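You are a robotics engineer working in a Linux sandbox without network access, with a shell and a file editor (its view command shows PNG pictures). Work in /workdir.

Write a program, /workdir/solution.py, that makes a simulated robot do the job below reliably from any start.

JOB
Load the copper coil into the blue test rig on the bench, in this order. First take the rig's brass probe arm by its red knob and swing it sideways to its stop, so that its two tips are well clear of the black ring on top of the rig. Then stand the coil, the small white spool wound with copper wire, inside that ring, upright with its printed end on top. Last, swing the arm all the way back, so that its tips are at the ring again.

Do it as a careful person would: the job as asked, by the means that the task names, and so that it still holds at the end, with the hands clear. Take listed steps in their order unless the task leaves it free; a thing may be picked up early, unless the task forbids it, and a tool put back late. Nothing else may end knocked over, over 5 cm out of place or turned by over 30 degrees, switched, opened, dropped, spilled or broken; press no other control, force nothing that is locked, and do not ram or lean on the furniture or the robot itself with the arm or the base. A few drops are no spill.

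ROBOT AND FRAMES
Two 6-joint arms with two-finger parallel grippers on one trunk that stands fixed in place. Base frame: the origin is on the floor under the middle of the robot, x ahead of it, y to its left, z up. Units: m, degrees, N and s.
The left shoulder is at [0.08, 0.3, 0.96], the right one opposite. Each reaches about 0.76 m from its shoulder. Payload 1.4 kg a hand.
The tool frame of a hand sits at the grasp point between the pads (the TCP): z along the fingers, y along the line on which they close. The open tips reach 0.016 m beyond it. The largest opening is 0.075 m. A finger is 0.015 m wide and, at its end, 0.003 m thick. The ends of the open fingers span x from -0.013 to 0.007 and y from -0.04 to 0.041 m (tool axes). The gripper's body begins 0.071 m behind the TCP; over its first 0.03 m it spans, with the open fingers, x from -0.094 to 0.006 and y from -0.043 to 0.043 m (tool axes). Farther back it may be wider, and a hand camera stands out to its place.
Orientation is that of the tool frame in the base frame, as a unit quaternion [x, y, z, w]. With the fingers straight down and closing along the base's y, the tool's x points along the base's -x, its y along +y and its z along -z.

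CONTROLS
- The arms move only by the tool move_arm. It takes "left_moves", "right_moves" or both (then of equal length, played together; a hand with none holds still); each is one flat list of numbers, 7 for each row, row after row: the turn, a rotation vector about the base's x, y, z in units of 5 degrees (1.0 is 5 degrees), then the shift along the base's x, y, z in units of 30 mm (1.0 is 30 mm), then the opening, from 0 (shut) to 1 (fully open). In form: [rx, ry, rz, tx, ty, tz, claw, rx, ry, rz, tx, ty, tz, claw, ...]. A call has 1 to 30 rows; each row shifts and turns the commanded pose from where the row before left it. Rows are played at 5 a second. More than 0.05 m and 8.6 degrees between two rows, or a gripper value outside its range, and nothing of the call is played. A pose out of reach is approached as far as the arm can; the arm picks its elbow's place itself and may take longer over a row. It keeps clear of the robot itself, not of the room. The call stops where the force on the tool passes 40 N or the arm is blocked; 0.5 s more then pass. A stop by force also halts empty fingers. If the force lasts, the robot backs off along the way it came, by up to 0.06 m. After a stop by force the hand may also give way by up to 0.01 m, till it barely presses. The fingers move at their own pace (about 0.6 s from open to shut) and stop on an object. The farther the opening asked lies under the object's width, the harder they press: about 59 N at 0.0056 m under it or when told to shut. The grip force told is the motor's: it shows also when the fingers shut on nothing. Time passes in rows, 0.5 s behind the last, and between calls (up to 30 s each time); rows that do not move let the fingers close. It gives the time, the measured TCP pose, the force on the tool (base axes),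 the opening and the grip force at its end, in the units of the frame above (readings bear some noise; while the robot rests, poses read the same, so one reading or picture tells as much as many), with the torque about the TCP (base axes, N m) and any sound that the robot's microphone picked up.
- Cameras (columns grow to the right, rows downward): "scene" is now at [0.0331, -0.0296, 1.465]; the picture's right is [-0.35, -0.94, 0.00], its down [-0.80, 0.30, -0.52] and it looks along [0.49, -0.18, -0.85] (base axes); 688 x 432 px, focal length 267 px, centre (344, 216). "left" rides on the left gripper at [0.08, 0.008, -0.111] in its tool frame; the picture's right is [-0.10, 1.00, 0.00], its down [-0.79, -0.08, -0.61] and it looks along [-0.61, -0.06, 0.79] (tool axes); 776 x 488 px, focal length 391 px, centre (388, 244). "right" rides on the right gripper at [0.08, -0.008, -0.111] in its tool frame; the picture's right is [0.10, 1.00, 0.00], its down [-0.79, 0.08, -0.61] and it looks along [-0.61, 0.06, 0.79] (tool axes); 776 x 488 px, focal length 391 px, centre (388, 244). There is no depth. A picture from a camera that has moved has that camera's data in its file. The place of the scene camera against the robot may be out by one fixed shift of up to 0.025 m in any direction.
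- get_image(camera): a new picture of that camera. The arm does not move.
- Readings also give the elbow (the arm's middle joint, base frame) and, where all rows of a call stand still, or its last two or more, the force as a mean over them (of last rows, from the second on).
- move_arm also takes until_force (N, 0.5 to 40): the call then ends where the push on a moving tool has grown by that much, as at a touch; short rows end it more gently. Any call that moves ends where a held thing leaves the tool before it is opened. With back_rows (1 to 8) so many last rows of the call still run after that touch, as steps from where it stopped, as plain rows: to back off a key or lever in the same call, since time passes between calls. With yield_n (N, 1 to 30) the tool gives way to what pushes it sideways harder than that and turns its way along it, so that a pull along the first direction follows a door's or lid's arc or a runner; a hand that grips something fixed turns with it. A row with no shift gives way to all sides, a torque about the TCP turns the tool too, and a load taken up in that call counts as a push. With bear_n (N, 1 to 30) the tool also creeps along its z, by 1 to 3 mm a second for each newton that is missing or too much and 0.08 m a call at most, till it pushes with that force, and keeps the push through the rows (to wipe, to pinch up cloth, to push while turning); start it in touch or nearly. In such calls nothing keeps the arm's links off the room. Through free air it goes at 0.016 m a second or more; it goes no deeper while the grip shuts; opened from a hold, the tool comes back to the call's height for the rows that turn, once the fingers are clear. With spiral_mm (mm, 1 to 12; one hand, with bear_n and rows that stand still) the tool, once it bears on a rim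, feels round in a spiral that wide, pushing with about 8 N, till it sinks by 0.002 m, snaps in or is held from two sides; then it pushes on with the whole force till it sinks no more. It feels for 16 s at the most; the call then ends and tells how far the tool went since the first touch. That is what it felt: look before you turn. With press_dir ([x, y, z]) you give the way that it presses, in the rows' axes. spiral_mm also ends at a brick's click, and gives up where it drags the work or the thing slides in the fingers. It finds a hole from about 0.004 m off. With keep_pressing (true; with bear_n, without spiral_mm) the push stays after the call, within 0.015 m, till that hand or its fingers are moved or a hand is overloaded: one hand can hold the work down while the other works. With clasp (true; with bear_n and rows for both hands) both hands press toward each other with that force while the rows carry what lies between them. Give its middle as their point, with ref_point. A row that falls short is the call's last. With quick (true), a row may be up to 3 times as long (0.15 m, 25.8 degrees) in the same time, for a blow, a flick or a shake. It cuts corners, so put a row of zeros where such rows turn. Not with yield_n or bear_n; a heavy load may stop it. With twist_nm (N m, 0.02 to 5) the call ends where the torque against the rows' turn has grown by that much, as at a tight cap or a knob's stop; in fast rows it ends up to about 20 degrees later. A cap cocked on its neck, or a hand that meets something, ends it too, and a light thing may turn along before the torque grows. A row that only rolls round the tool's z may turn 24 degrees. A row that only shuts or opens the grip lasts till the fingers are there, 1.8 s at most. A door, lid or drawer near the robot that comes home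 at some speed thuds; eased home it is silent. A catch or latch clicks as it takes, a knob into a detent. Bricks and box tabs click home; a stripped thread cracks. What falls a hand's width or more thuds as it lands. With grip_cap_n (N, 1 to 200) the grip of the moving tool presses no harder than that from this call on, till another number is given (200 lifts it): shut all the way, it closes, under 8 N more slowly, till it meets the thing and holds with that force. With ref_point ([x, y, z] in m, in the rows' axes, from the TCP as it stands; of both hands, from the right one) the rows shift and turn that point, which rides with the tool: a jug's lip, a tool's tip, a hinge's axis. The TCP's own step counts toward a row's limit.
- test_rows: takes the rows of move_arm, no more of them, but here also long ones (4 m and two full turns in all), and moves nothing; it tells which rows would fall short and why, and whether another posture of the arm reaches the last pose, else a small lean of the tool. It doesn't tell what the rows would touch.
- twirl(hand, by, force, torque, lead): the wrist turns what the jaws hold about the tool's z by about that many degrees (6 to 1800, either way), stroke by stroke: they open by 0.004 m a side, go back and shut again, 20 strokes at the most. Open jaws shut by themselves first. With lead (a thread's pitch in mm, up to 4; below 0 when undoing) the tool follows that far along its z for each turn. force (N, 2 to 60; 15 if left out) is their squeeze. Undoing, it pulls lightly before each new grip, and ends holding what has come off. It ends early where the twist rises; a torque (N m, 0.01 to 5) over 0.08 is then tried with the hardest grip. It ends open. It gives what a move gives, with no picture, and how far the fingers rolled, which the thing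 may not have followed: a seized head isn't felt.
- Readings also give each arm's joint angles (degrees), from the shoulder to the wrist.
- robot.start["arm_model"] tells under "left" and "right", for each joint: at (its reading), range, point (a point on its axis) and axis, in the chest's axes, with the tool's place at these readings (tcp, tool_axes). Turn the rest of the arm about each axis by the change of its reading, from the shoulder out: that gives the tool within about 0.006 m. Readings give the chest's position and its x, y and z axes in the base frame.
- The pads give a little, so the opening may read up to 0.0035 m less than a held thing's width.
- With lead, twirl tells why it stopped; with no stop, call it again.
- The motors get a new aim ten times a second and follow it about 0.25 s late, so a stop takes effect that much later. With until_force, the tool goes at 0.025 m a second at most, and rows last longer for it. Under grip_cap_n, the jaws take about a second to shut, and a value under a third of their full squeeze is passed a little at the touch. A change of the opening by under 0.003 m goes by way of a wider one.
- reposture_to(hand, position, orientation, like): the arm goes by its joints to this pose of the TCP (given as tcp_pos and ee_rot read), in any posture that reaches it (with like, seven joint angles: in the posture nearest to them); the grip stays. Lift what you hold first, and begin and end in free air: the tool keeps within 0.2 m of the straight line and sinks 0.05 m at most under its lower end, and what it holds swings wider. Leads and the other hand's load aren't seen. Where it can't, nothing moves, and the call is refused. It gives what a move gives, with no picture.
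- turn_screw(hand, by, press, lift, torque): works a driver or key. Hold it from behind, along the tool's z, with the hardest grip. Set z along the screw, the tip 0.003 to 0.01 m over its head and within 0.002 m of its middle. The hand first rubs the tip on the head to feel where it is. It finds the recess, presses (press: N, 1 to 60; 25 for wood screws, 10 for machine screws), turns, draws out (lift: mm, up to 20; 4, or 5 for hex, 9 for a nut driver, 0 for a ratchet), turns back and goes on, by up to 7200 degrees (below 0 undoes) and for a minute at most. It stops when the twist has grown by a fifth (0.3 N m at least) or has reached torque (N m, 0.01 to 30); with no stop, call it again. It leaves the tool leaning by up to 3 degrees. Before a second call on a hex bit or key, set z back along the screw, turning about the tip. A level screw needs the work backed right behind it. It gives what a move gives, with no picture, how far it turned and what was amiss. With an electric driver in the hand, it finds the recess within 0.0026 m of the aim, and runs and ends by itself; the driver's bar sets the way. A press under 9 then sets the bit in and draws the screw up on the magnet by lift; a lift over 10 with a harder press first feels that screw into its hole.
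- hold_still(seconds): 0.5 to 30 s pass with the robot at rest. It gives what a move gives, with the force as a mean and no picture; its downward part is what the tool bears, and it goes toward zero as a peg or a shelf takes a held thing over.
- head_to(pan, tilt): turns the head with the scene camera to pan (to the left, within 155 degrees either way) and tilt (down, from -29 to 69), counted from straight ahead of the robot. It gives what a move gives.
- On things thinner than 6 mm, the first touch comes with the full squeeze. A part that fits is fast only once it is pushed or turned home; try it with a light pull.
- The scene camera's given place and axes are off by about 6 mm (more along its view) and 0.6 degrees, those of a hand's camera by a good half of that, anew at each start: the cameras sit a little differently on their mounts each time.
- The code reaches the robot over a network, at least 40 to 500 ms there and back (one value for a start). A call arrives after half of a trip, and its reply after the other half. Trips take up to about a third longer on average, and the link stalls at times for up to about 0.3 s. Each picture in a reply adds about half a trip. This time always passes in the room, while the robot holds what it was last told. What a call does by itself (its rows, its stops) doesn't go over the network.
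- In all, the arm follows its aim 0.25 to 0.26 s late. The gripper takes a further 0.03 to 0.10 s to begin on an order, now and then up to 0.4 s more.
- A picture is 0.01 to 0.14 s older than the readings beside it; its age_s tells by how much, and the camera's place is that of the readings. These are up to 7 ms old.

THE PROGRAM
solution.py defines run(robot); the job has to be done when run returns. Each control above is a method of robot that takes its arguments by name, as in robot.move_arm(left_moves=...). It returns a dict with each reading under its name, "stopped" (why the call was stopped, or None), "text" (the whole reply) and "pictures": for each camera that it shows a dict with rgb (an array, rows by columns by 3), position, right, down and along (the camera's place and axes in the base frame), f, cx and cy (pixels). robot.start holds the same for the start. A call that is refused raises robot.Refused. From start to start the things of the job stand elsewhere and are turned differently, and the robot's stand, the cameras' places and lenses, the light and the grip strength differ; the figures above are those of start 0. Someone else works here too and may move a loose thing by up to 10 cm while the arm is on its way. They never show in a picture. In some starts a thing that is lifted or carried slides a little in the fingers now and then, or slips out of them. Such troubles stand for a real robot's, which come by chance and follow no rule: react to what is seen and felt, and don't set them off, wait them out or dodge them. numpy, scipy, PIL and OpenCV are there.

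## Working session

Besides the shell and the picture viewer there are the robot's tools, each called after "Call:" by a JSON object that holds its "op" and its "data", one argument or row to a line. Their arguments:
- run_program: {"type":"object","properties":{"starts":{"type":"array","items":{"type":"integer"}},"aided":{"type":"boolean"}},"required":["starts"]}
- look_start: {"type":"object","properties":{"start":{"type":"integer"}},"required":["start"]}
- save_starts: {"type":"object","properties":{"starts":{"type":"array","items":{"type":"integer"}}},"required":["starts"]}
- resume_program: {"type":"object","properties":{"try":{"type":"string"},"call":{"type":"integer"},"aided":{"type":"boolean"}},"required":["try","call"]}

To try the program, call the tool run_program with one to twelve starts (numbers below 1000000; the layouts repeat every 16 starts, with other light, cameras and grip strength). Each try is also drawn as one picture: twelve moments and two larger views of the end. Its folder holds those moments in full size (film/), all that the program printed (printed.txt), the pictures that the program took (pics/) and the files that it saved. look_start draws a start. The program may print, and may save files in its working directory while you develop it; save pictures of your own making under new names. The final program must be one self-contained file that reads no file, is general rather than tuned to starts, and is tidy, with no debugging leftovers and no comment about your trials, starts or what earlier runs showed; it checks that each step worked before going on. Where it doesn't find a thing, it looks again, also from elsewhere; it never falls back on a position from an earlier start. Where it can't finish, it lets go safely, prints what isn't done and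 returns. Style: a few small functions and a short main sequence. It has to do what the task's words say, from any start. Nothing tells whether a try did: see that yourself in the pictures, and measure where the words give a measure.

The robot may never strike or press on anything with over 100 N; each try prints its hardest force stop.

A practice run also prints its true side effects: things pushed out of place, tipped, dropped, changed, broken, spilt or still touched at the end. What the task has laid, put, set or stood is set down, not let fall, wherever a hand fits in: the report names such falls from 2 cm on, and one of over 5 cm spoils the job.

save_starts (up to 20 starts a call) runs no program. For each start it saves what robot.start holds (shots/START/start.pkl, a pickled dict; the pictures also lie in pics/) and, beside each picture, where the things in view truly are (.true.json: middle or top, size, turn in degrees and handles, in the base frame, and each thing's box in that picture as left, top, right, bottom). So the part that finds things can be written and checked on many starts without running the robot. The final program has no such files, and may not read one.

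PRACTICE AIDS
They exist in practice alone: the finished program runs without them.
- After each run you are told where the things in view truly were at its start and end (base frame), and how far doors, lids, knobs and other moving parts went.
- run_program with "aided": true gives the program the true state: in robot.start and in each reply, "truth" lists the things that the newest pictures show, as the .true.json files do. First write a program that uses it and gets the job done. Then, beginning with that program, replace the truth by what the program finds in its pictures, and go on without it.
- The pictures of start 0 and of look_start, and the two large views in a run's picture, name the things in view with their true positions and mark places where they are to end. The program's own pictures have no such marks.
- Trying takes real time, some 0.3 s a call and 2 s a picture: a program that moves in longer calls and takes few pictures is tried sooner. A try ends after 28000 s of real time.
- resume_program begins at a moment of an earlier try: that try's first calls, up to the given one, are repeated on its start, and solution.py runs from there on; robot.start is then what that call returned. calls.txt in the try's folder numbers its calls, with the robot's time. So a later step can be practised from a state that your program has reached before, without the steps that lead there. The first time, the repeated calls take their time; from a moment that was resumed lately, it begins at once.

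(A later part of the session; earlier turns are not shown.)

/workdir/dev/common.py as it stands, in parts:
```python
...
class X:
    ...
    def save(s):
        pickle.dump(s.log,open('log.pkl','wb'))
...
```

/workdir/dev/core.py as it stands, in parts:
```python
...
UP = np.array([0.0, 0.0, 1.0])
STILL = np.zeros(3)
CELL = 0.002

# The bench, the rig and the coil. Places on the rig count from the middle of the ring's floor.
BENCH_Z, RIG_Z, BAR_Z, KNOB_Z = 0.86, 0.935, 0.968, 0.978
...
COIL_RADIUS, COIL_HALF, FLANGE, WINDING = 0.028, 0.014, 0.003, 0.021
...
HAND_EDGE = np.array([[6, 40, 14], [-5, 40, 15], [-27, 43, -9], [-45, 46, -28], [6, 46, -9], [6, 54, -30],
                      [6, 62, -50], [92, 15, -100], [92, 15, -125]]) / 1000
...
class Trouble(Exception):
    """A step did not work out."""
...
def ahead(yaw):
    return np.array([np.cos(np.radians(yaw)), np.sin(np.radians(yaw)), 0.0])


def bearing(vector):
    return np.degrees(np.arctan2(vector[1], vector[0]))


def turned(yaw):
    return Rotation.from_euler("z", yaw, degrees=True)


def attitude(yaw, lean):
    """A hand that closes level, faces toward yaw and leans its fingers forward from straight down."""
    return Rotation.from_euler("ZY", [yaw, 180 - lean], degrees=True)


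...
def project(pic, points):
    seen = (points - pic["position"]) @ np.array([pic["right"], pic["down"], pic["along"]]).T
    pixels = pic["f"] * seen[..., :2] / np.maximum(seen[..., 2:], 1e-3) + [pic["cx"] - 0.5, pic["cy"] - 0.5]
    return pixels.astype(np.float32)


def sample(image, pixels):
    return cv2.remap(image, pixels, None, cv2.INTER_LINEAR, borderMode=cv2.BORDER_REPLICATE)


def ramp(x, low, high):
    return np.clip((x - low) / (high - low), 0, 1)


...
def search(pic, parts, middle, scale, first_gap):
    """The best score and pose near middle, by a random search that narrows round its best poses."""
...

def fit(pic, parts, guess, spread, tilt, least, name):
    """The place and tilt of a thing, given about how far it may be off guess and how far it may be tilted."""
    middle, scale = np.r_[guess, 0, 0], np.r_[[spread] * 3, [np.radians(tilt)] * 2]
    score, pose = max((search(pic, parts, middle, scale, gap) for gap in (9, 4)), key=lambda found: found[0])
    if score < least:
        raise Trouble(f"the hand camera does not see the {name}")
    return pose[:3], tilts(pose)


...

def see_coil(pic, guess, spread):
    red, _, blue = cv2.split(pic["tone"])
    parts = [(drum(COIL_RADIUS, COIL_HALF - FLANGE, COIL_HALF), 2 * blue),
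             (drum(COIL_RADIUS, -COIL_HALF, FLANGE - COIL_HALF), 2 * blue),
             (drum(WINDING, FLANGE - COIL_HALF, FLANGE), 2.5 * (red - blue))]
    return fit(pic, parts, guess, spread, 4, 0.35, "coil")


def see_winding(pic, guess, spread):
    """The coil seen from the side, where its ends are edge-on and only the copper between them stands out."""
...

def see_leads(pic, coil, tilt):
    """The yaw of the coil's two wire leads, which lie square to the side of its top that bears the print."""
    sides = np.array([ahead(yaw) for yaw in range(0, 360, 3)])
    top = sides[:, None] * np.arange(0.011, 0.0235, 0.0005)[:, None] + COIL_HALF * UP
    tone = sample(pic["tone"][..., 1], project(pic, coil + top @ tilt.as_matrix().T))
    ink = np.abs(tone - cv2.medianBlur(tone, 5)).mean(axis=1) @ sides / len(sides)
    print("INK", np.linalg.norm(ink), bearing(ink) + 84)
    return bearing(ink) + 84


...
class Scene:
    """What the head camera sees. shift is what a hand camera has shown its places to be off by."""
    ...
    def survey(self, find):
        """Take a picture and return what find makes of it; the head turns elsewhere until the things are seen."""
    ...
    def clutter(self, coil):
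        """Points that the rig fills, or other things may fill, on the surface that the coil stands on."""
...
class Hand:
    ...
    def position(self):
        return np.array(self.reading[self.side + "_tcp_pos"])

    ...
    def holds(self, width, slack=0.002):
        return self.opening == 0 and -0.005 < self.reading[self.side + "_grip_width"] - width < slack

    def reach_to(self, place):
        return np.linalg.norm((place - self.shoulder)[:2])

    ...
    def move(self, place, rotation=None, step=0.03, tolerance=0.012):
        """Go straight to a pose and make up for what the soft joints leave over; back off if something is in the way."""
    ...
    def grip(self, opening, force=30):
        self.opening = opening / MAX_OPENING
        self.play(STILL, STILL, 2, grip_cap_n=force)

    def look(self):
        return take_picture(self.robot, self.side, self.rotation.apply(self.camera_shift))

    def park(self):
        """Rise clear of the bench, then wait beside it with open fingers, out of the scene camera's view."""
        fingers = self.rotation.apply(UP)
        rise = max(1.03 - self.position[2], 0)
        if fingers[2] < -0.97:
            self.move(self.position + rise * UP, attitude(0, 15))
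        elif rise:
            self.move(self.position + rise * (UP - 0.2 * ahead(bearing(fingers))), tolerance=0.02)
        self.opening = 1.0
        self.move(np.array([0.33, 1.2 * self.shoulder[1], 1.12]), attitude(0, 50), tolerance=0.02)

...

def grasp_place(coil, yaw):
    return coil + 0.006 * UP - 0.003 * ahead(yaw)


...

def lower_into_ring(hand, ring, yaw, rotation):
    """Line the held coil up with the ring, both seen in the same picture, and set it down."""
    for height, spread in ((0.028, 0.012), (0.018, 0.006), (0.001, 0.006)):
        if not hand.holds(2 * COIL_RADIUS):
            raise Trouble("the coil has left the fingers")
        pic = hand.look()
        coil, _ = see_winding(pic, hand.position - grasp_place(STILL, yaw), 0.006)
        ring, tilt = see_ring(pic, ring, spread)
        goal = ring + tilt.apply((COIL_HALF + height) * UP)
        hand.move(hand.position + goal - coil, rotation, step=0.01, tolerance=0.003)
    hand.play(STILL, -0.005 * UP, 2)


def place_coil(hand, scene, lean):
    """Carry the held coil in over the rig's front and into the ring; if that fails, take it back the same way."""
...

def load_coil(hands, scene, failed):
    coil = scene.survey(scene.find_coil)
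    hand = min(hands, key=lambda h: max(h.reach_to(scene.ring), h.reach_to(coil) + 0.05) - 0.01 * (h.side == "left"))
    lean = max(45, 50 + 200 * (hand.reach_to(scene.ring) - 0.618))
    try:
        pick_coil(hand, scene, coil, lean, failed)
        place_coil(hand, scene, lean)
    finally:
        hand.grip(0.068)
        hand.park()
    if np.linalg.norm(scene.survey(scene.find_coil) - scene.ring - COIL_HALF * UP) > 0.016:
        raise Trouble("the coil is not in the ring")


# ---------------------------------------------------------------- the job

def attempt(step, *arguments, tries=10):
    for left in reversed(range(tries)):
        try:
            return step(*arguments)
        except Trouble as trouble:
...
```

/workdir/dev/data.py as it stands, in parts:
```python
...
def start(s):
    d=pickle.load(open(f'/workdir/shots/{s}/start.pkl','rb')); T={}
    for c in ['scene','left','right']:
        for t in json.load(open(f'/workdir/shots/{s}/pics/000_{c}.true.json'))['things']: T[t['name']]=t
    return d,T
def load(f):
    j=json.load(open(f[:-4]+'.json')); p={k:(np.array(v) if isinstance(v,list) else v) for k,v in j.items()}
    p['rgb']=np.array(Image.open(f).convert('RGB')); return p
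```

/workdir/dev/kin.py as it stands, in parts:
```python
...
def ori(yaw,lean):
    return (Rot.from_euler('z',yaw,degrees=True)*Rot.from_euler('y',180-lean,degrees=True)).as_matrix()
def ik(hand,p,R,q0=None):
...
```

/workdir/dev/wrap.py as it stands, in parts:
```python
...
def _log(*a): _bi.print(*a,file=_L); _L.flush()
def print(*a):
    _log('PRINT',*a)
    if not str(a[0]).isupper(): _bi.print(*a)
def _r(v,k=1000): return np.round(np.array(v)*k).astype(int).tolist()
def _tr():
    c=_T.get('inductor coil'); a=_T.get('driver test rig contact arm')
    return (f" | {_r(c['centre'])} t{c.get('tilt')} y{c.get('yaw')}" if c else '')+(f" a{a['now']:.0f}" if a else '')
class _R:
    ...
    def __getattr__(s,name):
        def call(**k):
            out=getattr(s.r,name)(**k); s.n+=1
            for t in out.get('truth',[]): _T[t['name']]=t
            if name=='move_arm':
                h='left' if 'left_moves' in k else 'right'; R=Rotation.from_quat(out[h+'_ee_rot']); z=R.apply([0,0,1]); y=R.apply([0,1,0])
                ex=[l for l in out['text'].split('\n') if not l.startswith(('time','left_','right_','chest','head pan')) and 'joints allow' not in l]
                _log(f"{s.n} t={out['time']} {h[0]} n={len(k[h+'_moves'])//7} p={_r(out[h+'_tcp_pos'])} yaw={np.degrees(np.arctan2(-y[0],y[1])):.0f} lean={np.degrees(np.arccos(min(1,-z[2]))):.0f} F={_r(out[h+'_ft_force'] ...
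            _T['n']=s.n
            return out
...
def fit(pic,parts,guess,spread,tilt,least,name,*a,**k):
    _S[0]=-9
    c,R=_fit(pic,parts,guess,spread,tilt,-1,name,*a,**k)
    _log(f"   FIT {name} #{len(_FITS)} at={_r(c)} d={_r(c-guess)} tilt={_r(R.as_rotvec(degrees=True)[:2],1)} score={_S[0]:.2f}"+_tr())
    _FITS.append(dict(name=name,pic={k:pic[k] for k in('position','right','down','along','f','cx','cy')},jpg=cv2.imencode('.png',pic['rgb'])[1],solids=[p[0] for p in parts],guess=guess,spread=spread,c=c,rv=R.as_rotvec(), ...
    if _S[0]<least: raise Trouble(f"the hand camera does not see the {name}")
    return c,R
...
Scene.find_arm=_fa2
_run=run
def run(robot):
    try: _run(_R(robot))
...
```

```bash
cd /workdir; grep -n "left the\|leaves\|PRINT Trying" -B4 -A1 runs/010_start6/dev.txt | cut -c1-260 | head -60; python3 - <<'E'
import pickle
d=pickle.load(open('shots/0/start.pkl','rb'))
import pprint; pprint.pprint(d['arm_model']['left'])
E
```

```text
39-34 t=48.4 r n=2 p=[380, -10, 908] yaw=-32 lean=45 F=[-1, -1, 2] w=0.075 | [380, -14, 874] t0 y105.0 a0
40-   FIT coil's winding #8 at=[382, -11, 880] d=[-1, 1, 1] tilt=[-4, -5] score=0.76 | [380, -14, 874] t0 y105.0 a0
41-36 t=50.0 r n=2 p=[380, -10, 888] yaw=-32 lean=45 F=[-1, -1, 2] w=0.075 | [380, -14, 874] t0 y105.0 a0
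42-37 t=51.8 r n=2 p=[380, -10, 886] yaw=-32 lean=46 F=[0, 0, 2] w=0.0543 | [380, -14, 874] t0 y105.0 a0
43:38 t=54.3 r n=6 p=[364, -14, 983] yaw=-32 lean=45 F=[-2, -7, -3] w=0.0198 | [369, -37, 874] t0 y97.0 a0 stopped in row 6 (right hand): the held thing left the tool; the commanded pose is now the measured one
44-39 t=56.1 r n=2 p=[364, -14, 984] yaw=-32 lean=45 F=[1, 2, 1] w=0.0675 | [369, -37, 874] t0 y97.0 a0
45-40 t=57.1 r n=2 p=[358, -12, 1020] yaw=-32 lean=45 F=[-2, -6, -4] w=0.0675 | [369, -37, 874] t0 y97.0 a0 right hand out of reach, approached as far as the arm can: row 2 (row 2: joint 4 at its end (1 is at the shoulder); short by 0.013 m and 0.0 degrees)
46-41 t=60.3 r n=13 p=[329, -358, 1117] yaw=0 lean=51 F=[-1, 2, -5] w=0.0747 | [369, -37, 874] t0 y97.0 a0
47:PRINT Trying again: the right hand was stopped: stopped in row 6 (right hand): the held thing left the tool; the commanded pose is now the measured one.
48-   PEAK ring at=[552, -48, 940] score=0.79 second=0.19 | [369, -37, 874] t0 y97.0 a0
--
61-53 t=76.0 r n=2 p=[370, -34, 906] yaw=45 lean=44 F=[0, 0, 2] w=0.0747 | [369, -37, 874] t0 y97.0 a0
62-   FIT coil's winding #12 at=[373, -32, 878] d=[-1, -1, 1] tilt=[3, -5] score=0.77 | [369, -37, 874] t0 y97.0 a0
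63-55 t=77.5 r n=2 p=[370, -33, 882] yaw=45 lean=45 F=[0, 0, 3] w=0.0747 | [369, -37, 874] t0 y97.0 a0
64-56 t=79.2 r n=2 p=[370, -34, 880] yaw=44 lean=45 F=[0, 0, 0] w=0.0552 | [369, -36, 874] t0 y97.0 a0
65:57 t=81.5 r n=6 p=[355, -35, 988] yaw=45 lean=44 F=[0, 0, 0] w=0.0198 | [335, -33, 874] t0 y87.0 a0 stopped in row 6 (right hand): the held thing left the tool; the commanded pose is now the measured one
66-58 t=82.9 r n=2 p=[355, -35, 988] yaw=45 lean=44 F=[0, 0, 0] w=0.0684 | [335, -33, 874] t0 y87.0 a0
67-59 t=83.9 r n=2 p=[349, -42, 1025] yaw=45 lean=44 F=[0, -1, -3] w=0.0684 | [335, -33, 874] t0 y87.0 a0
68-60 t=87.0 r n=12 p=[328, -359, 1125] yaw=0 lean=51 F=[-1, -1, -2] w=0.075 | [335, -33, 874] t0 y87.0 a0
69:PRINT Trying again: the right hand was stopped: stopped in row 6 (right hand): the held thing left the tool; the commanded pose is now the measured one.
70-   PEAK ring at=[552, -48, 940] score=0.79 second=0.20 | [335, -33, 874] t0 y87.0 a0
{'at': [0.24, 4.82, 0.0, 87.43, 87.76, 90.47, -0.34],
 'axis': [[0.0, 0.0, -1.0],
          [0.0042, 1.0, 0.0],
          [0.0, 0.0, 0.0],
          [0.0042, 1.0, 0.0],
          [0.0042, 1.0, 0.0],
          [1.0, -0.0042, -0.0002],
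          [0.0001, -0.0081, 1.0]],
 'point': [[0.06, 0.3, -0.0409],
           [0.08, 0.2999, 0.0],
           [0.08, 0.2999, 0.0],
           [0.1022, 0.2998, 0.2631],
           [0.3493, 0.2987, 0.3134],
           [0.3888, 0.2986, 0.2394],
           [0.3493, 0.2991, 0.2041]],
 'range': [[-148.0, 173.0],
           [-88.0, 118.0],
           [0.0, 0.0],
           [2.0, 175.0],
           [-88.0, 88.0],
           [2.0, 178.0],
           [-118.0, 118.0]],
 'slides': [False, False, False, False, False, False, False],
 'tcp': [0.3053, 0.3006, 0.0731],
 'tool_axes': [[-1.0, 0.0102, 0.0002],
               [0.0102, 0.9999, 0.0081],
               [-0.0001, 0.0081, -1.0]]}
```

```bash
cd /workdir; python3 - <<'E'
import pickle,cv2,numpy as np,sys
sys.path.insert(0,'dev')
from core import project
from PIL import Image
F=pickle.load(open('runs/011_start106/fits.pkl','rb'))
ims=[]
for i,h in ((6,75),(10,75),(11,110),(13,150),(14,170),(9,150)):
    f=F[i]; im=cv2.imdecode(f['jpg'],1); u,v=project(f['pic'],f['c']).round().astype(int)
    im=cv2.copyMakeBorder(im,200,200,200,200,0); u+=200; v+=200
    ims.append(cv2.resize(im[v-h:v+h,u-h:u+h][::-1,::-1],(400,400),interpolation=cv2.INTER_CUBIC))
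Image.fromarray(np.vstack([np.hstack(ims[:3]),np.hstack(ims[3:])])).save('pics/o1.png')
E
cat > dev/t18.py <<'E'
import sys; sys.path.insert(0,'/workdir/dev')
from kin import *
for hand,p in (('left',[.36,-.02,.885]),('left',[.41,.13,.885]),('left',[.41,-.02,.885])):
    print(hand,p)
    for lean in (-35,-25,-15,0,15,57,70,80):
        s=''
        for yaw in range(-150,121,15):
            q,e=ik(hand,np.array(p),ori(yaw,lean))
            if e<1e-3: s+=f' {yaw}'
        print('  lean',lean,s)
E
python3 dev/t18.py
```

```text
left [0.36, -0.02, 0.885]
  lean -35  -150 -135 45 60 75
  lean -25  -150 -135 -120 30 45 60 75
  lean -15  -150 -135 -120 15 30 45 60 75
  lean 0  -150 -135 -120 -105 -90 -75 -60 -45 -30 -15 0 15 30 45 60 75
  lean 15  -150 -135 -120 -105 -90 -75 -60 -45 -30 -15 0 15 30 45 60
  lean 57  -135 -120 -105 -90 -75 -60 -45 -30 -15 0 15 30
  lean 70  -120 -105 -90 -75 -60 -45 -30 -15 0 15 30
  lean 80  -120 -105 -90 -75 -60 -45 -30 -15 0 15
left [0.41, 0.13, 0.885]
  lean -35  -150 -135 -120 -105 45 60 75 90 105
  lean -25  -150 -135 -120 -105 -90 30 45 60 75 90
  lean -15  -150 -135 -120 -105 -90 -75 -60 0 15 30 45 60 75 90
  lean 0  -135 -120 -105 -90 -75 -60 -45 -30 -15 0 15 30 45 60 75 90
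  lean 15  -135 -120 -105 -90 -75 -60 -45 -30 -15 0 15 30 45 60 75 90
  lean 57  -105 -90 -75 -60 -45 -30 -15 0 15 30 45 60
  lean 70  -105 -90 -75 -60 -45 -30 -15 0 15 30 45
  lean 80  -90 -75 -60 -45 -30 -15 0 15 30 45
left [0.41, -0.02, 0.885]
  lean -35  -150 -135 45 60 75
  lean -25  -150 -135 45 60 75
  lean -15  -150 -135 -120 45 60 75
  lean 0  -150 -135 -120 -105 -90 15 30 45 60 75
  lean 15  -150 -135 -120 -105 -90 -75 -60 -45 -30 -15 0 15 30 45 60 75
  lean 57  -120 -105 -90 -75 -60 -45 -30 -15 0 15 30
  lean 70  -120 -105 -90 -75 -60 -45 -30 -15 0 15 30
  lean 80  -105 -90 -75 -60 -45 -30 -15 0 15 30
```

View /workdir/pics/o1.png

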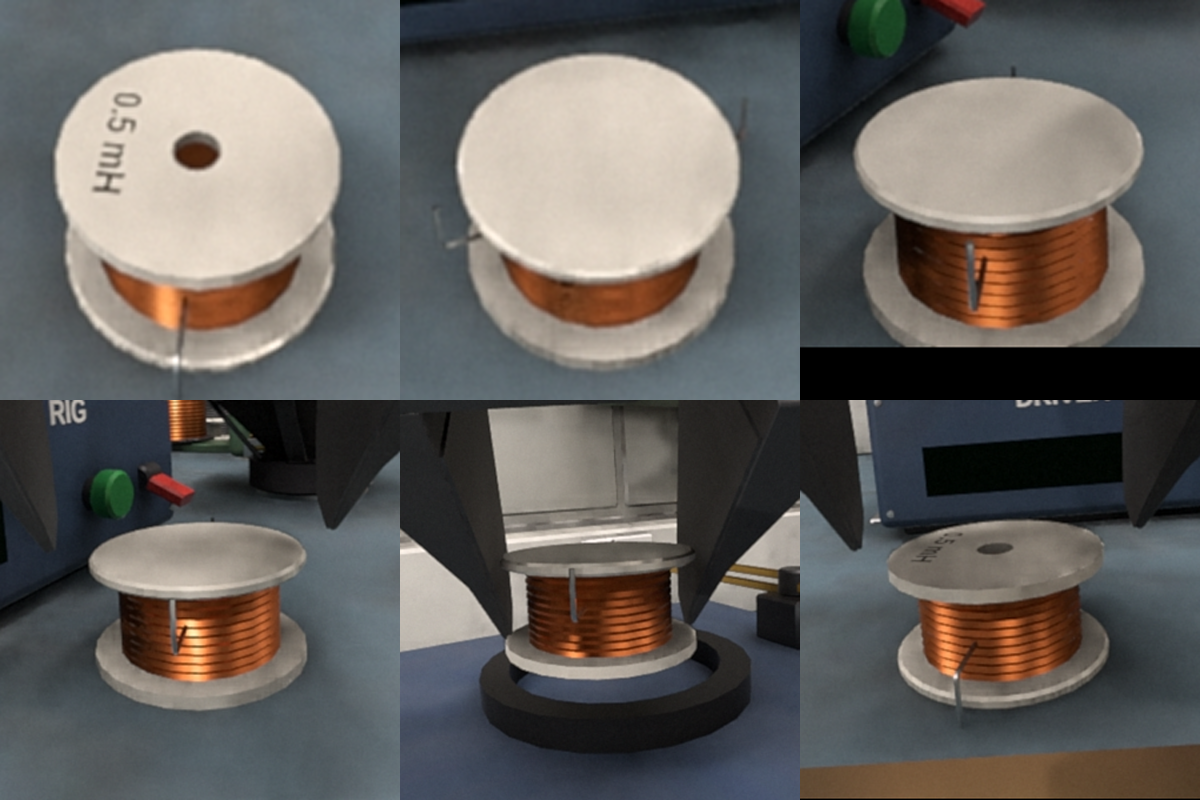

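```bash
cd /workdir; python3 - <<'E'
import json,glob
t=json.load(open(glob.glob('shots/0/pics/*scene.true.json')[0]))
for x in (t if isinstance(t,list) else t.get('things',t)): print(str(x)[:230])
E
cat dev/data.py | head -40; ls runs/011_start106/pics | head -30; ls shots | tr '\n' ' '
```

```text
{'name': 'driver test rig contact arm', 'centre': [0.527, -0.15, 0.969], 'handles': [[0.5, -0.197, 0.978]], 'moves': 'turns', 'axis': [0.0, 0.0, 1.0], 'pivot': [0.55, -0.11, 0.96], 'now': 60.0, 'shut_open': [0.0, 60.0], 'box': [25
{'name': 'inductor coil', 'centre': [0.366, 0.086, 0.874], 'size': [0.07, 0.056, 0.028], 'yaw': 83.0, 'tilt': 0, 'foot_top_z': [0.86, 0.888], 'box': [235, 230, 264, 255]}
{'name': 'driver test rig cradle', 'top': [0.55, 0.0, 0.935], 'size': [0.092, 0.092], 'yaw': -90.0}
{'name': 'coil winder crank', 'centre': [0.34, -0.515, 0.956], 'handles': [[0.318, -0.515, 0.971]], 'moves': 'turns', 'axis': [1.0, 0.0, 0.0], 'pivot': [0.378, -0.515, 0.926], 'now': 0.0, 'shut_open': [0.0, 360.0], 'box': [458, 15
{'name': 'capacitor', 'centre': [0.33, 0.26, 0.874], 'size': [0.07, 0.028, 0.028], 'yaw': -90.0, 'tilt': 0, 'foot_top_z': [0.86, 0.888], 'box': [159, 271, 193, 289]}
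{'name': 'capacitor', 'centre': [0.33, 0.355, 0.872], 'size': [0.07, 0.024, 0.024], 'yaw': -90.0, 'tilt': 0, 'foot_top_z': [0.86, 0.884], 'box': [114, 287, 149, 303]}
{'name': 'coil winder reset button', 'centre': [0.371, -0.435, 0.89], 'handles': [[0.367, -0.435, 0.89]], 'moves': 'slides', 'axis': [1.0, 0.0, 0.0], 'now': -0.0, 'shut_open': [0.0, 0.004]}
{'name': 'coil winder chuck', 'centre': [0.435, -0.49, 0.995], 'moves': 'turns', 'axis': [0.0, 0.0, 1.0], 'pivot': [0.435, -0.49, 0.995], 'now': 0.0, 'shut_open': [0.0, 360.0], 'box': [437, 117, 467, 140]}
{'name': 'power resistor', 'centre': [0.33, 0.45, 0.867], 'size': [0.07, 0.014, 0.014], 'yaw': -90.0, 'tilt': 0, 'foot_top_z': [0.86, 0.874], 'box': [67, 303, 104, 319]}
{'name': 'component meter power switch', 'centre': [0.508, 0.322, 0.895], 'handles': [[0.505, 0.322, 0.893]], 'moves': 'turns', 'axis': [0.0, 1.0, 0.0], 'pivot': [0.52, 0.322, 0.9], 'now': -25.0, 'shut_open': [-25.0, 25.0], 'box':
{'name': 'woofer', 'centre': [0.39, -0.26, 0.895], 'size': [0.162, 0.162, 0.071], 'yaw': -90.0, 'tilt': 0, 'foot_top_z': [0.86, 0.931], 'box': [343, 159, 407, 210]}
{'name': 'sleeved lead', 'centre': [0.33, 0.609, 0.865], 'size': [0.123, 0.018, 0.009], 'yaw': -90.0, 'tilt': 0, 'foot_top_z': [0.86, 0.869], 'box': [0, 325, 36, 342]}
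{'name': 'sleeved lead', 'centre': [0.37, 0.609, 0.865], 'size': [0.123, 0.018, 0.009], 'yaw': -90.0, 'tilt': 0, 'foot_top_z': [0.86, 0.869], 'box': [0, 307, 40, 324]}
{'name': 'coil winder supply spool', 'centre': [0.6, -0.49, 0.943], 'moves': 'turns', 'axis': [0.0, 0.0, 1.0], 'pivot': [0.6, -0.49, 0.94], 'now': 0.0, 'shut_open': [0.0, 360.0], 'box': [398, 77, 438, 136]}
{'name': 'driver test rig sweep button', 'centre': [0.421, -0.07, 0.893], 'handles': [[0.417, -0.07, 0.893]], 'moves': 'slides', 'axis': [1.0, 0.0, 0.0], 'now': -0.0, 'shut_open': [0.0, 0.004], 'box': [299, 198, 306, 206]}
{'name': 'crossover drawer', 'centre': [0.454, -0.66, 0.73], 'handles': [[0.263, -0.66, 0.745]], 'moves': 'slides', 'axis': [-1.0, 0.0, 0.0], 'now': 0.0, 'shut_open': [0.0, 0.38], 'box': [402, 196, 508, 243]}
import pickle, json, numpy as np, glob, os
from PIL import Image
def start(s):
    d=pickle.load(open(f'/workdir/shots/{s}/start.pkl','rb')); T={}
    for c in ['scene','left','right']:
        for t in json.load(open(f'/workdir/shots/{s}/pics/000_{c}.true.json'))['things']: T[t['name']]=t
    return d,T
def load(f):
    j=json.load(open(f[:-4]+'.json')); p={k:(np.array(v) if isinstance(v,list) else v) for k,v in j.items()}
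    p['rgb']=np.array(Image.open(f).convert('RGB')); return p
000_left.json
000_left.png
000_right.json
000_right.png
000_scene.json
000_scene.png
003_left.json
003_left.png
007_right.json
007_right.png
009_scene.json
009_scene.png
011_scene.json
011_scene.png
013_right.json
013_right.png
017_right.json
017_right.png
020_right.json
020_right.png
023_right.json
023_right.png
035_scene.json
035_scene.png
037_scene.json
037_scene.png
040_left.json
040_left.png
043_left.json
043_left.png
0 1 10 11 12 13 14 15 2 3 4 5 6 7 8 9 
```

View /workdir/runs/011_start106/film/05_64s.png

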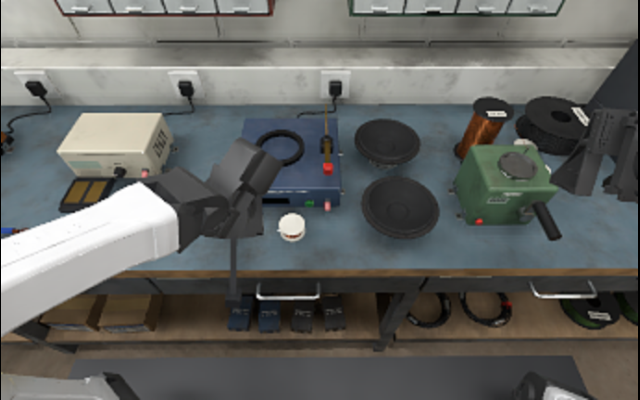

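```bash
cd /workdir; cat > dev/t19.py <<'E'
import sys; sys.path.insert(0,'/workdir/dev')
from core import *
from data import load,start
import glob,re
from PIL import Image
ims=[]
for d in sorted(glob.glob('/workdir/runs/011_*')):
    s=int(d.split('start')[1]); _,T=start(s%16); ring=np.array(T['driver test rig cradle']['top'])
    p=load(sorted(glob.glob(d+'/pics/*scene.png'))[2])
    x,y=np.meshgrid(np.arange(-.34,-.1,.001),np.arange(-.2,.3,.001),indexing='ij')
    P=np.dstack([x+ring[0],y+ring[1],np.full_like(x,.86)])
    v=sample(p['rgb'],project(p,P)).astype(float)
    prof=np.median(v[...,0]-v[...,2],axis=1); w=np.where(prof>(prof.max()+np.median(prof))/2)[0]
    print(s,ring,'wood from',x[w[0],0].round(3),'to',x[w[-1],0].round(3), 'coil',np.round(np.array(T['inductor coil']['centre'])-ring,3)[:2])
    ims.append(v[::-1,::-1].astype(np.uint8))
Image.fromarray(np.vstack([np.hstack(ims[:2]),np.hstack(ims[2:4])])).save('/workdir/pics/o1.png')
E
python3 dev/t19.py
cat > solution.py <<'E'
import numpy as np
from scipy.spatial.transform import Rotation
def att(yaw, lean): return Rotation.from_euler("ZY", [yaw, 180 - lean], degrees=True)
def run(robot):
    for side,spots in (('left',[(.335,-.02),(.335,.06),(.335,.2),(.385,-.02),(.385,.06),(.385,.2)]),('right',[(.335,-.02),(.335,.1),(.385,-.02),(.385,.1),(.385,.2)])):
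        p0=np.array(robot.start[side+'_tcp_pos']); R0=Rotation.from_quat(robot.start[side+'_ee_rot'])
        for x,y in spots:
            out=[]
            for yaw in (0,15,30):
                yaw=yaw if side=='right' else -yaw
                p=np.array([x,y,.89]); R=att(yaw,90)
                rows=[*((R*R0.inv()).as_rotvec(degrees=True)/5),*((p-p0)/.03),1]
                t=robot.test_rows(**{side+'_moves':[float(v) for v in rows]})['text']
                out.append(f'{yaw}: '+t.replace('\n',' ')[:150])
            print(side,x,y,*out,sep='\n   ')
E
```

```text
100 [0.6   0.    0.935] wood from -0.306 to -0.292 coil [-0.174 -0.056]
101 [ 0.55  -0.05   0.935] wood from -0.29 to -0.278 coil [-0.178  0.011]
102 [ 0.55  -0.05   0.935] wood from -0.301 to -0.29 coil [-0.17   0.036]
103 [0.6   0.1   0.935] wood from -0.286 to -0.271 coil [-0.227  0.002]
104 [0.6   0.    0.935] wood from -0.28 to -0.264 coil [-0.174  0.159]
105 [ 0.6   -0.05   0.935] wood from -0.305 to -0.29 coil [-0.24  -0.086]
106 [0.6   0.1   0.935] wood from -0.34 to -0.252 coil [-0.23  0.04]
107 [0.55  0.    0.935] wood from -0.287 to -0.275 coil [-0.209 -0.109]
108 [0.55  0.05  0.935] wood from -0.295 to -0.283 coil [-0.177  0.167]
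110 [ 0.55  -0.05   0.935] wood from -0.29 to -0.278 coil [-0.195 -0.06 ]
111 [0.6   0.    0.935] wood from -0.282 to -0.267 coil [-0.235 -0.024]
13 [0.6   0.    0.935] wood from -0.281 to -0.266 coil [-0.18  -0.055]
```

Call:
{"op": "run_program", "data": {
  "starts": [0],
  "aided": true
}}

```text
start 0: the program ran to its end; ended at 3 s after 33 calls; force stops 0; side effects: none; picture: runs/012_start0/film.png
truly, at the start (base frame, m): driver test rig contact arm middle [0.527, -0.15, 0.969], turned to 60.0 degrees (shut 0.0, open 60.0); inductor coil middle [0.366, 0.086, 0.874], turned 83.0 degrees; driver test rig cradle top [0.55, 0.0, 0.935], turned -90.0 degrees; coil winder crank middle [0.34, -0.515, 0.956], turned to 0.0 degrees (shut 0.0, open 360.0); capacitor middle [0.33, 0.26, 0.874], turned -90.0 degrees; capacitor middle [0.33, 0.355, 0.872], turned -90.0 degrees; coil winder reset button middle [0.371, -0.435, 0.89], slid to -0.0 (shut 0.0, open 0.004); coil winder chuck middle [0.435, -0.49, 0.995], turned to 0.0 degrees (shut 0.0, open 360.0); power resistor middle [0.33, 0.45, 0.867], turned -90.0 degrees; component meter power switch middle [0.508, 0.322, 0.895], turned to -25.0 degrees (shut -25.0, open 25.0); woofer middle [0.39, -0.26, 0.895], turned -90.0 degrees; sleeved lead middle [0.33, 0.609, 0.865], turned -90.0 degrees; sleeved lead middle [0.37, 0.609, 0.865], turned -90.0 degrees; coil winder supply spool middle [0.6, -0.49, 0.943], turned to 0.0 degrees (shut 0.0, open 360.0); driver test rig sweep button middle [0.421, -0.07, 0.893], slid to -0.0 (shut 0.0, open 0.004); crossover drawer middle [0.454, -0.66, 0.73], slid to 0.0 (shut 0.0, open 0.38)
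truly, at the end (base frame, m): driver test rig contact arm middle [0.527, -0.15, 0.969], turned to 60.0 degrees (shut 0.0, open 60.0); inductor coil middle [0.366, 0.086, 0.874], turned 83.0 degrees; driver test rig cradle top [0.55, 0.0, 0.935], turned -90.0 degrees; coil winder crank middle [0.34, -0.515, 0.956], turned to 0.0 degrees (shut 0.0, open 360.0); capacitor middle [0.33, 0.26, 0.874], turned -90.0 degrees; capacitor middle [0.33, 0.355, 0.872], turned -90.0 degrees; coil winder reset button middle [0.371, -0.435, 0.89], slid to -0.0 (shut 0.0, open 0.004); coil winder chuck middle [0.435, -0.49, 0.995], turned to 0.0 degrees (shut 0.0, open 360.0); power resistor middle [0.33, 0.45, 0.867], turned -90.0 degrees; component meter power switch middle [0.508, 0.322, 0.895], turned to -25.0 degrees (shut -25.0, open 25.0); woofer middle [0.39, -0.26, 0.895], turned -90.0 degrees; sleeved lead middle [0.33, 0.609, 0.865], turned -90.0 degrees; sleeved lead middle [0.37, 0.609, 0.865], turned -90.0 degrees; coil winder supply spool middle [0.6, -0.49, 0.943], turned to 0.0 degrees (shut 0.0, open 360.0); driver test rig sweep button middle [0.421, -0.07, 0.893], slid to -0.0 (shut 0.0, open 0.004); crossover drawer middle [0.454, -0.66, 0.73], slid to 0.0 (shut 0.0, open 0.38)
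truly, parts that move: driver test rig contact arm turns from 0 (shut) to 60 (open) degrees: 60 at the start, 60 to 60 on the way, 60 at the end; coil winder crank turns from 0 (shut) to 360 (open) degrees: 0 at the start, 0 to 0 on the way, 0 at the end; coil winder reset button slides from 0 (shut) to 4 (open) mm: -0 at the start, -0 to -0 on the way, -0 at the end; coil winder chuck turns from 0 (shut) to 360 (open) degrees: 0 at the start, 0 to 0 on the way, 0 at the end; component meter power switch turns from -25 (shut) to 25 (open) degrees: -25 at the start, -25 to -25 on the way, -25 at the end; coil winder supply spool turns from 0 (shut) to 360 (open) degrees: 0 at the start, 0 to 0 on the way, 0 at the end; driver test rig sweep button slides from 0 (shut) to 4 (open) mm: -0 at the start, -0 to -0 on the way, -0 at the end; crossover drawer slides from 0 (shut) to 380 (open) mm: 0 at the start, 0 to 0 on the way, 0 at the end
nd 17.0 degrees; no clear posture reaches the l
   -30: left hand would fall short: row 1 (row 1: joint 3 at its end (1 is at the shoulder); short by 0.033 m and 18.0 degrees; no clear posture reaches the l
left
   0.385
   -0.02
   0: every row is in reach
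   -15: every row is in reach
   -30: left hand would fall short: row 1 (row 1: joint 4 at its end (1 is at the shoulder); short by 0.004 m and 1.0 degrees; no clear posture reaches the la
left
   0.385
   0.06
   0: left hand would fall short: row 1 (row 1: joint 4 at its end (1 is at the shoulder); short by 0.003 m and 1.0 degrees; no clear posture reaches the la
   -15: left hand would fall short: row 1 (row 1: joint 4 at its end (1 is at the shoulder); short by 0.009 m and 3.0 degrees; no clear posture reaches the la
   -30: left hand would fall short: row 1 (row 1: joint 4 at its end (1 is at the shoulder); short by 0.014 m and 5.0 degrees; no clear posture reaches the la
left
   0.385
   0.2
   0: left hand would fall short: row 1 (row 1: joint 3, 4 at its end (1 is at the shoulder); short by 0.013 m and 6.0 degrees; no clear posture reaches the
   -15: left hand would fall short: row 1 (row 1: joint 3 at its end (1 is at the shoulder); short by 0.017 m and 8.0 degrees; no clear posture reaches the la
   -30: left hand would fall short: row 1 (row 1: joint 3, 4 at its end (1 is at the shoulder); short by 0.014 m and 7.0 degrees; no clear posture reaches the
right
   0.335
   -0.02
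   0: every row is in reach
   15: right hand would fall short: row 1 (row 1: joint 4 at its end (1 is at the shoulder); short by 0.011 m and 3.0 degrees; no clear posture reaches the l
   30: right hand would fall short: row 1 (row 1: joint 4 at its end (1 is at the shoulder); short by 0.024 m and 5.0 degrees; no clear posture reaches the l
right
   0.335
   0.1
   0: every row is in reach
   15: every row is in reach
   30: every row is in reach
right
   0.385
   -0.02
   0: every row is in reach
   15: right hand would fall short: row 1 (row 1: joint 4 at its end (1 is at the shoulder); short by 0.007 m and 2.0 degrees; no clear posture reaches the l
   30: right hand would fall short: row 1 (row 1: joint 4 at its end (1 is at the shoulder); short by 0.018 m and 4.0 degrees; no clear posture reaches the l
right
   0.385
   0.1
   0: every row is in reach
   15: every row is in reach
   30: every row is in reach
right
   0.385
   0.2
   0: every row is in reach
   15: every row is in reach
   30: every row is in reach
```

```bash
cd /workdir; cat > dev/t18.py <<'E'
import sys; sys.path.insert(0,'/workdir/dev')
from kin import *
from multiprocessing import Pool
def f(a):
    x,y=a; b=np.degrees(np.arctan2(y-.3,x-.06)); s=f'{x:.2f} {y:.2f} bearing {b:.0f}:'
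    for lean,z in ((-40,.89),(-35,.89),(-35,.93),(0,.93),(30,.89),(30,.94),(45,.89)):
        ok=[r for r in range(50,125,5) if ik('left',np.array([x,y,z]),ori(b+r,lean))[1]<1e-3]
        s+=f'  L{lean}/{z}: '+(f'{ok[0]}..{ok[-1]}' if ok else '-')
    return s
with Pool(8) as P:
    for s in P.map(f,[(x,y) for x in (.35,.40) for y in (0,.05,.1,.15,.2)]): print(s)
E
time python3 dev/t18.py; nproc
```

```text
0.35 0.00 bearing -46:  L-40/0.89: 80..120  L-35/0.89: 80..120  L-35/0.93: 85..120  L0/0.93: 50..120  L30/0.89: 50..105  L30/0.94: 50..100  L45/0.89: 50..95
0.35 0.05 bearing -41:  L-40/0.89: 75..120  L-35/0.89: 70..120  L-35/0.93: 80..120  L0/0.93: 50..120  L30/0.89: 50..105  L30/0.94: 50..105  L45/0.89: 50..95
0.35 0.10 bearing -35:  L-40/0.89: 70..120  L-35/0.89: 60..120  L-35/0.93: 75..120  L0/0.93: 50..120  L30/0.89: 50..105  L30/0.94: 50..105  L45/0.89: 50..95
0.35 0.15 bearing -27:  L-40/0.89: 60..120  L-35/0.89: 55..120  L-35/0.93: 65..120  L0/0.93: 50..120  L30/0.89: 50..105  L30/0.94: 50..105  L45/0.89: 50..95
0.35 0.20 bearing -19:  L-40/0.89: 55..120  L-35/0.89: 50..120  L-35/0.93: 65..120  L0/0.93: 50..120  L30/0.89: 50..105  L30/0.94: 50..105  L45/0.89: 50..95
0.40 0.00 bearing -41:  L-40/0.89: 90..120  L-35/0.89: 85..120  L-35/0.93: 90..120  L0/0.93: 60..120  L30/0.89: 50..100  L30/0.94: 50..90  L45/0.89: 50..90
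0.40 0.05 bearing -36:  L-40/0.89: 80..120  L-35/0.89: 80..120  L-35/0.93: 85..120  L0/0.93: 50..120  L30/0.89: 50..105  L30/0.94: 50..95  L45/0.89: 50..95
0.40 0.10 bearing -30:  L-40/0.89: 75..120  L-35/0.89: 75..120  L-35/0.93: 80..120  L0/0.93: 50..120  L30/0.89: 50..105  L30/0.94: 50..105  L45/0.89: 50..95
0.40 0.15 bearing -24:  L-40/0.89: 70..120  L-35/0.89: 65..120  L-35/0.93: 75..120  L0/0.93: 50..120  L30/0.89: 50..105  L30/0.94: 50..105  L45/0.89: 50..95
0.40 0.20 bearing -16:  L-40/0.89: 70..120  L-35/0.89: 65..120  L-35/0.93: 75..120  L0/0.93: 50..120  L30/0.89: 50..105  L30/0.94: 50..105  L45/0.89: 50..95
2
real	0m15.525s
user	0m30.184s
sys	0m0.129s
```

```bash
cd /workdir; cp dev/core.py dev/core_v2.py; python3 - <<'E'
s=open('dev/core.py').read()
def rep(a,b):
    global s
    assert s.count(a)==1,(a,s.count(a))
    s=s.replace(a,b)
rep('''def fit(pic, parts, guess, spread, tilt, least, name):
    """The place and tilt of a thing, given about how far it may be off guess and how far it may be tilted."""
    middle, scale = np.r_[guess, 0, 0], np.r_[[spread] * 3, [np.radians(tilt)] * 2]
    score, pose = max((search(pic, parts, middle, scale, gap) for gap in (9, 4)), key=lambda found: found[0])
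''','''def fit(pic, parts, guess, spread, tilt, least, name, stances=(STANDING,)):
    """The place and tilt of a thing, given about how far it may be off guess and tilted from one of its stances."""
    scale = np.r_[[spread] * 3, [np.radians(tilt)] * 2]
    fits = [search(pic, parts, np.r_[guess, stance], scale, gap) for stance in stances for gap in (9, 4)]
    score, pose = max(fits, key=lambda found: found[0])
''')
rep('''CELL = 0.002
''','''STANDING = np.zeros(2)
CELL = 0.002
''')
rep('''def see_coil(pic, guess, spread):''','''def lying(yaw):
    """The stance of a coil on its side, with one end facing back against yaw."""
    return np.pi / 2 * ahead(yaw - 90)[:2]


def see_coil(pic, guess, spread, stances=(STANDING,)):''')
rep('''0.35, "coil")''','''0.35, "coil", stances)''')
rep('''def see_leads(pic, coil, tilt):
    """The yaw of the coil's two wire leads, which lie square to the side of its top that bears the print."""''',
'''def see_print(pic, coil, tilt):
    """A vector toward the print on the coil's upper end, the longer the clearer the print is."""''')
rep('''    ink = np.abs(tone - cv2.medianBlur(tone, 5)).mean(axis=1) @ sides / len(sides)
    print("INK", np.linalg.norm(ink), bearing(ink) + 84)
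    return bearing(ink) + 84
''','''    return np.abs(tone - cv2.medianBlur(tone, 5)).mean(axis=1) @ sides / len(sides)


def see_leads(pic, coil, tilt):
    return 0
''')
rep('''        fingers = self.rotation.apply(UP)
        rise = max(1.03 - self.position[2], 0)
        if fingers[2] < -0.97:
            self.move(self.position + rise * UP, attitude(0, 15))
        elif rise:
            self.move(self.position + rise * (UP - 0.2 * ahead(bearing(fingers))), tolerance=0.02)
''','''        yaw = bearing(self.rotation.apply([0, 1, 0])) - 90
        lean = np.degrees(np.arcsin(self.rotation.apply(UP) @ ahead(yaw)))
        rise = max(1.03 - self.position[2], 0)
        self.move(self.position + rise * (UP - 0.2 * ahead(yaw)), attitude(yaw, max(lean, 15)), tolerance=0.02)
''')
a=s.index('def grasp_place'); b=s.index('def lower_into_ring')
s=s[:a]+'''def look_at_coil(hand, coil):
    """From above: the coil's middle, its stance (standing, lying or upside down) and the yaw of its leads or axis."""
    view = coil - 0.03 * ahead(0) + 0.11 * UP
    hand.move(view + 0.04 * UP, attitude(0, 30))
    hand.move(view, attitude(0, 25))
    pic = hand.look()
    coil, tilt = see_coil(pic, coil, 0.015, [STANDING, *map(lying, range(-80, 81, 20))])
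    axis, ink = tilt.apply(UP), see_print(pic, coil, tilt)
    if axis[2] < 0.5:
        return coil, "lying", bearing(axis)
    if np.linalg.norm(ink) < 0.002:
        return coil, "upside down", see_leads(pic, coil, tilt)
    return coil, "upright", bearing(ink) + 84


def grasp_offset(yaw):
    return 0.006 * UP - 0.003 * ahead(yaw)


def grasp_yaw(hand, coil, clutter, leads, widest, lean, failed):
    """A yaw within reach that keeps the hand off other things and closes between 45 and widest degrees off the leads."""
    others, edge = KDTree(clutter - coil), np.vstack([HAND_EDGE, HAND_EDGE * [1, -1, 1]])
    straight, freedom = bearing(coil - hand.shoulder), np.clip(300 * (0.72 - hand.reach_to(coil)), 10, 75)

    def cost(yaw):
        gaps, _ = others.query(grasp_offset(yaw) + attitude(yaw, lean).apply(edge))
        crowding = (ramp(gaps, 0.025, 0.004) ** 3).sum()
        off = abs((yaw - leads) % 180 - 90)
        on_leads = ramp(off, 45, 25) ** 3 + 3 * ramp(off, 28, 20) + ramp(off, widest, widest + 15)
        return crowding + on_leads + sum(ramp(abs(yaw - bad), 25, 0) for bad in failed) + 1e-4 * (yaw - straight / 3) ** 2

    return min(np.arange(max(straight - freedom, -60), min(straight + freedom, 60), 2), key=cost)


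def grip_coil(hand, coil, stance, yaw, lean, failed):
    """Grip one end of the coil across its rim, looking again on the way down in case it has been shifted."""
    rotation, standing = attitude(yaw, lean), stance != "lying"
    offset = grasp_offset(yaw) if standing else -COIL_HALF * ahead(yaw)
    for height, leeway in ((0.052, 0.025), (0.037, 0.012), (0.024, 0.008)):
        hand.move(coil + offset + height * UP, rotation, step=0.35 * height, tolerance=0.13 * height)
        before = coil
        if standing and height < 0.03:
            coil, _ = see_winding(hand.look(), coil, leeway / 2)
        else:
            coil, _ = see_coil(hand.look(), coil, leeway / 2, [STANDING if standing else lying(yaw)])
        if np.linalg.norm(coil - before) > leeway:
            raise Trouble("the coil has moved")
    failed.append(yaw)
    hand.move(coil + offset, rotation, step=0.012, tolerance=0.0025)
    hand.grip(0, force=35)
    if not hand.holds(2 * COIL_RADIUS):
        raise Trouble("the fingers missed the coil")
    failed.clear()


def set_down_turned(hand, scene):
    """Set the held coil on the free bench in front of the rig, with the hand now leaning back instead of forward."""
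    spot = scene.ring + turned(scene.rig_yaw).apply([-0.205, 0.09, BENCH_Z + 0.031 - RIG_Z])
    yaw = scene.rig_yaw + 55
    hand.move(hand.position + 0.045 * UP - 0.015 * ahead(scene.rig_yaw), step=0.02)
    hand.move(np.r_[spot[:2], hand.position[2]], attitude(yaw, 15), step=0.02)
    hand.move(spot + 0.025 * UP, attitude(yaw, -35), step=0.02)
    hand.move(spot, attitude(yaw, -35), step=0.008, tolerance=0.008)


def turn_coil(hand, scene, failed):
    """Give a fallen coil a quarter turn: from upside down onto its side, or from its side onto its far end."""
    rough = scene.survey(scene.find_coil)
    try:
        coil, stance, yaw = look_at_coil(hand, rough)
        if stance == "upright":
            return
        if stance == "lying":
            first = bearing(coil - hand.shoulder) - 70
            yaw, lean = first + (yaw - first) % 180, 35
        else:
            yaw, lean = grasp_yaw(hand, coil, scene.clutter(rough) + coil - rough, yaw, 45, 45, failed), 45
        grip_coil(hand, coil, stance, yaw, lean, failed)
        set_down_turned(hand, scene)
    finally:
        hand.grip(0.068)
        hand.park()
    raise Trouble(f"the coil was {stance}")


'''+s[b:]
rep('hand.position - grasp_place(STILL, yaw)','hand.position - grasp_offset(yaw)')
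a=s.index('def load_coil'); b=s.index('# ---------------------------------------------------------------- the job')
s=s[:a]+'''def load_coil(hands, scene, failed):
    rough = scene.survey(scene.find_coil)
    hand = min(hands, key=lambda h: max(h.reach_to(scene.ring), h.reach_to(rough) + 0.05) - 0.01 * (h.side == "left"))
    lean = max(45, 50 + 200 * (hand.reach_to(scene.ring) - 0.618))
    try:
        coil, stance, leads = look_at_coil(hand, rough)
        if stance == "upright":
            yaw = grasp_yaw(hand, coil, scene.clutter(rough) + coil - rough, leads, 90, lean, failed)
            grip_coil(hand, coil, stance, yaw, lean, failed)
            place_coil(hand, scene, lean)
    finally:
        hand.grip(0.068)
        hand.park()
    if stance != "upright":
        attempt(turn_coil, hands[0], scene, [])
    if np.linalg.norm(scene.survey(scene.find_coil) - scene.ring - COIL_HALF * UP) > 0.016 or stance != "upright":
        raise Trouble("the coil is not in the ring")


'''+s[b:]
open('dev/core.py','w').write(s)
E
cat > dev/prelude.py <<'E'


# ================= dev prelude: make the coil fall over =================
_load=load_coil; _first=[1]; _fc=Scene.find_coil
def _fc2(s):
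    try: p=_fc(s)
    except Trouble: p=None
    t=np.array(_T['inductor coil']['centre']); _log('   SCENEERR',None if p is None else _r(p-t))
    _FITS.append(dict(name='scene',pic={k:s.pic[k] for k in('position','right','down','along','f','cx','cy')},jpg=cv2.imencode('.png',s.pic['rgb'])[1],ring=s.ring,truth=dict(_T),c=t,rv=np.zeros(3),solids=[],score=0))
    return p if p is not None and np.linalg.norm(p-t)<.03 else t
Scene.find_coil=_fc2
def swing_arm(*a): pass
def load_coil(hands,scene,failed):
    if _first:
        hand=hands[0]; rough=scene.survey(scene.find_coil)
        try:
            coil,stance,leads=look_at_coil(hand,rough)
            yaw=grasp_yaw(hand,coil,scene.clutter(rough)+coil-rough,leads,45,45,failed)
            grip_coil(hand,coil,stance,yaw,45,failed); _first.clear()
            set_down_turned(hand,scene)
        finally:
            hand.grip(0.068); hand.park()
    attempt(turn_coil,hands[0],scene,[],tries=6)
E
python3 - <<'E'
s=open('/workdir/dev/wrap.py').read()
s=s.replace("tilt={_r(R.as_rotvec(degrees=True)[:2],1)} score","tilt={_r(R.as_rotvec(degrees=True)[:2],1)} score")
s=s.replace("_run=run\n","""_lk=look_at_coil
def look_at_coil(*a):
    o=_lk(*a); _log('   LOOK',o[1],round(float(o[2])),_tr()); return o
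_sp=see_print
def see_print(*a):
    o=_sp(*a); _log(f'   INK {np.linalg.norm(o):.4f}'); return o
_run=run
""")
s=s.replace("lean={np.degrees(np.arccos(min(1,-z[2]))):.0f}","lean={np.degrees(np.arcsin(z[0]*y[1]-z[1]*y[0])):.0f}")
open('/workdir/dev/wrap.py','w').write(s)
E
cat dev/core.py dev/wrap.py dev/prelude.py > solution.py; python3 -c "import solution"; rm -f dev.txt
```

```text
(no output)
```

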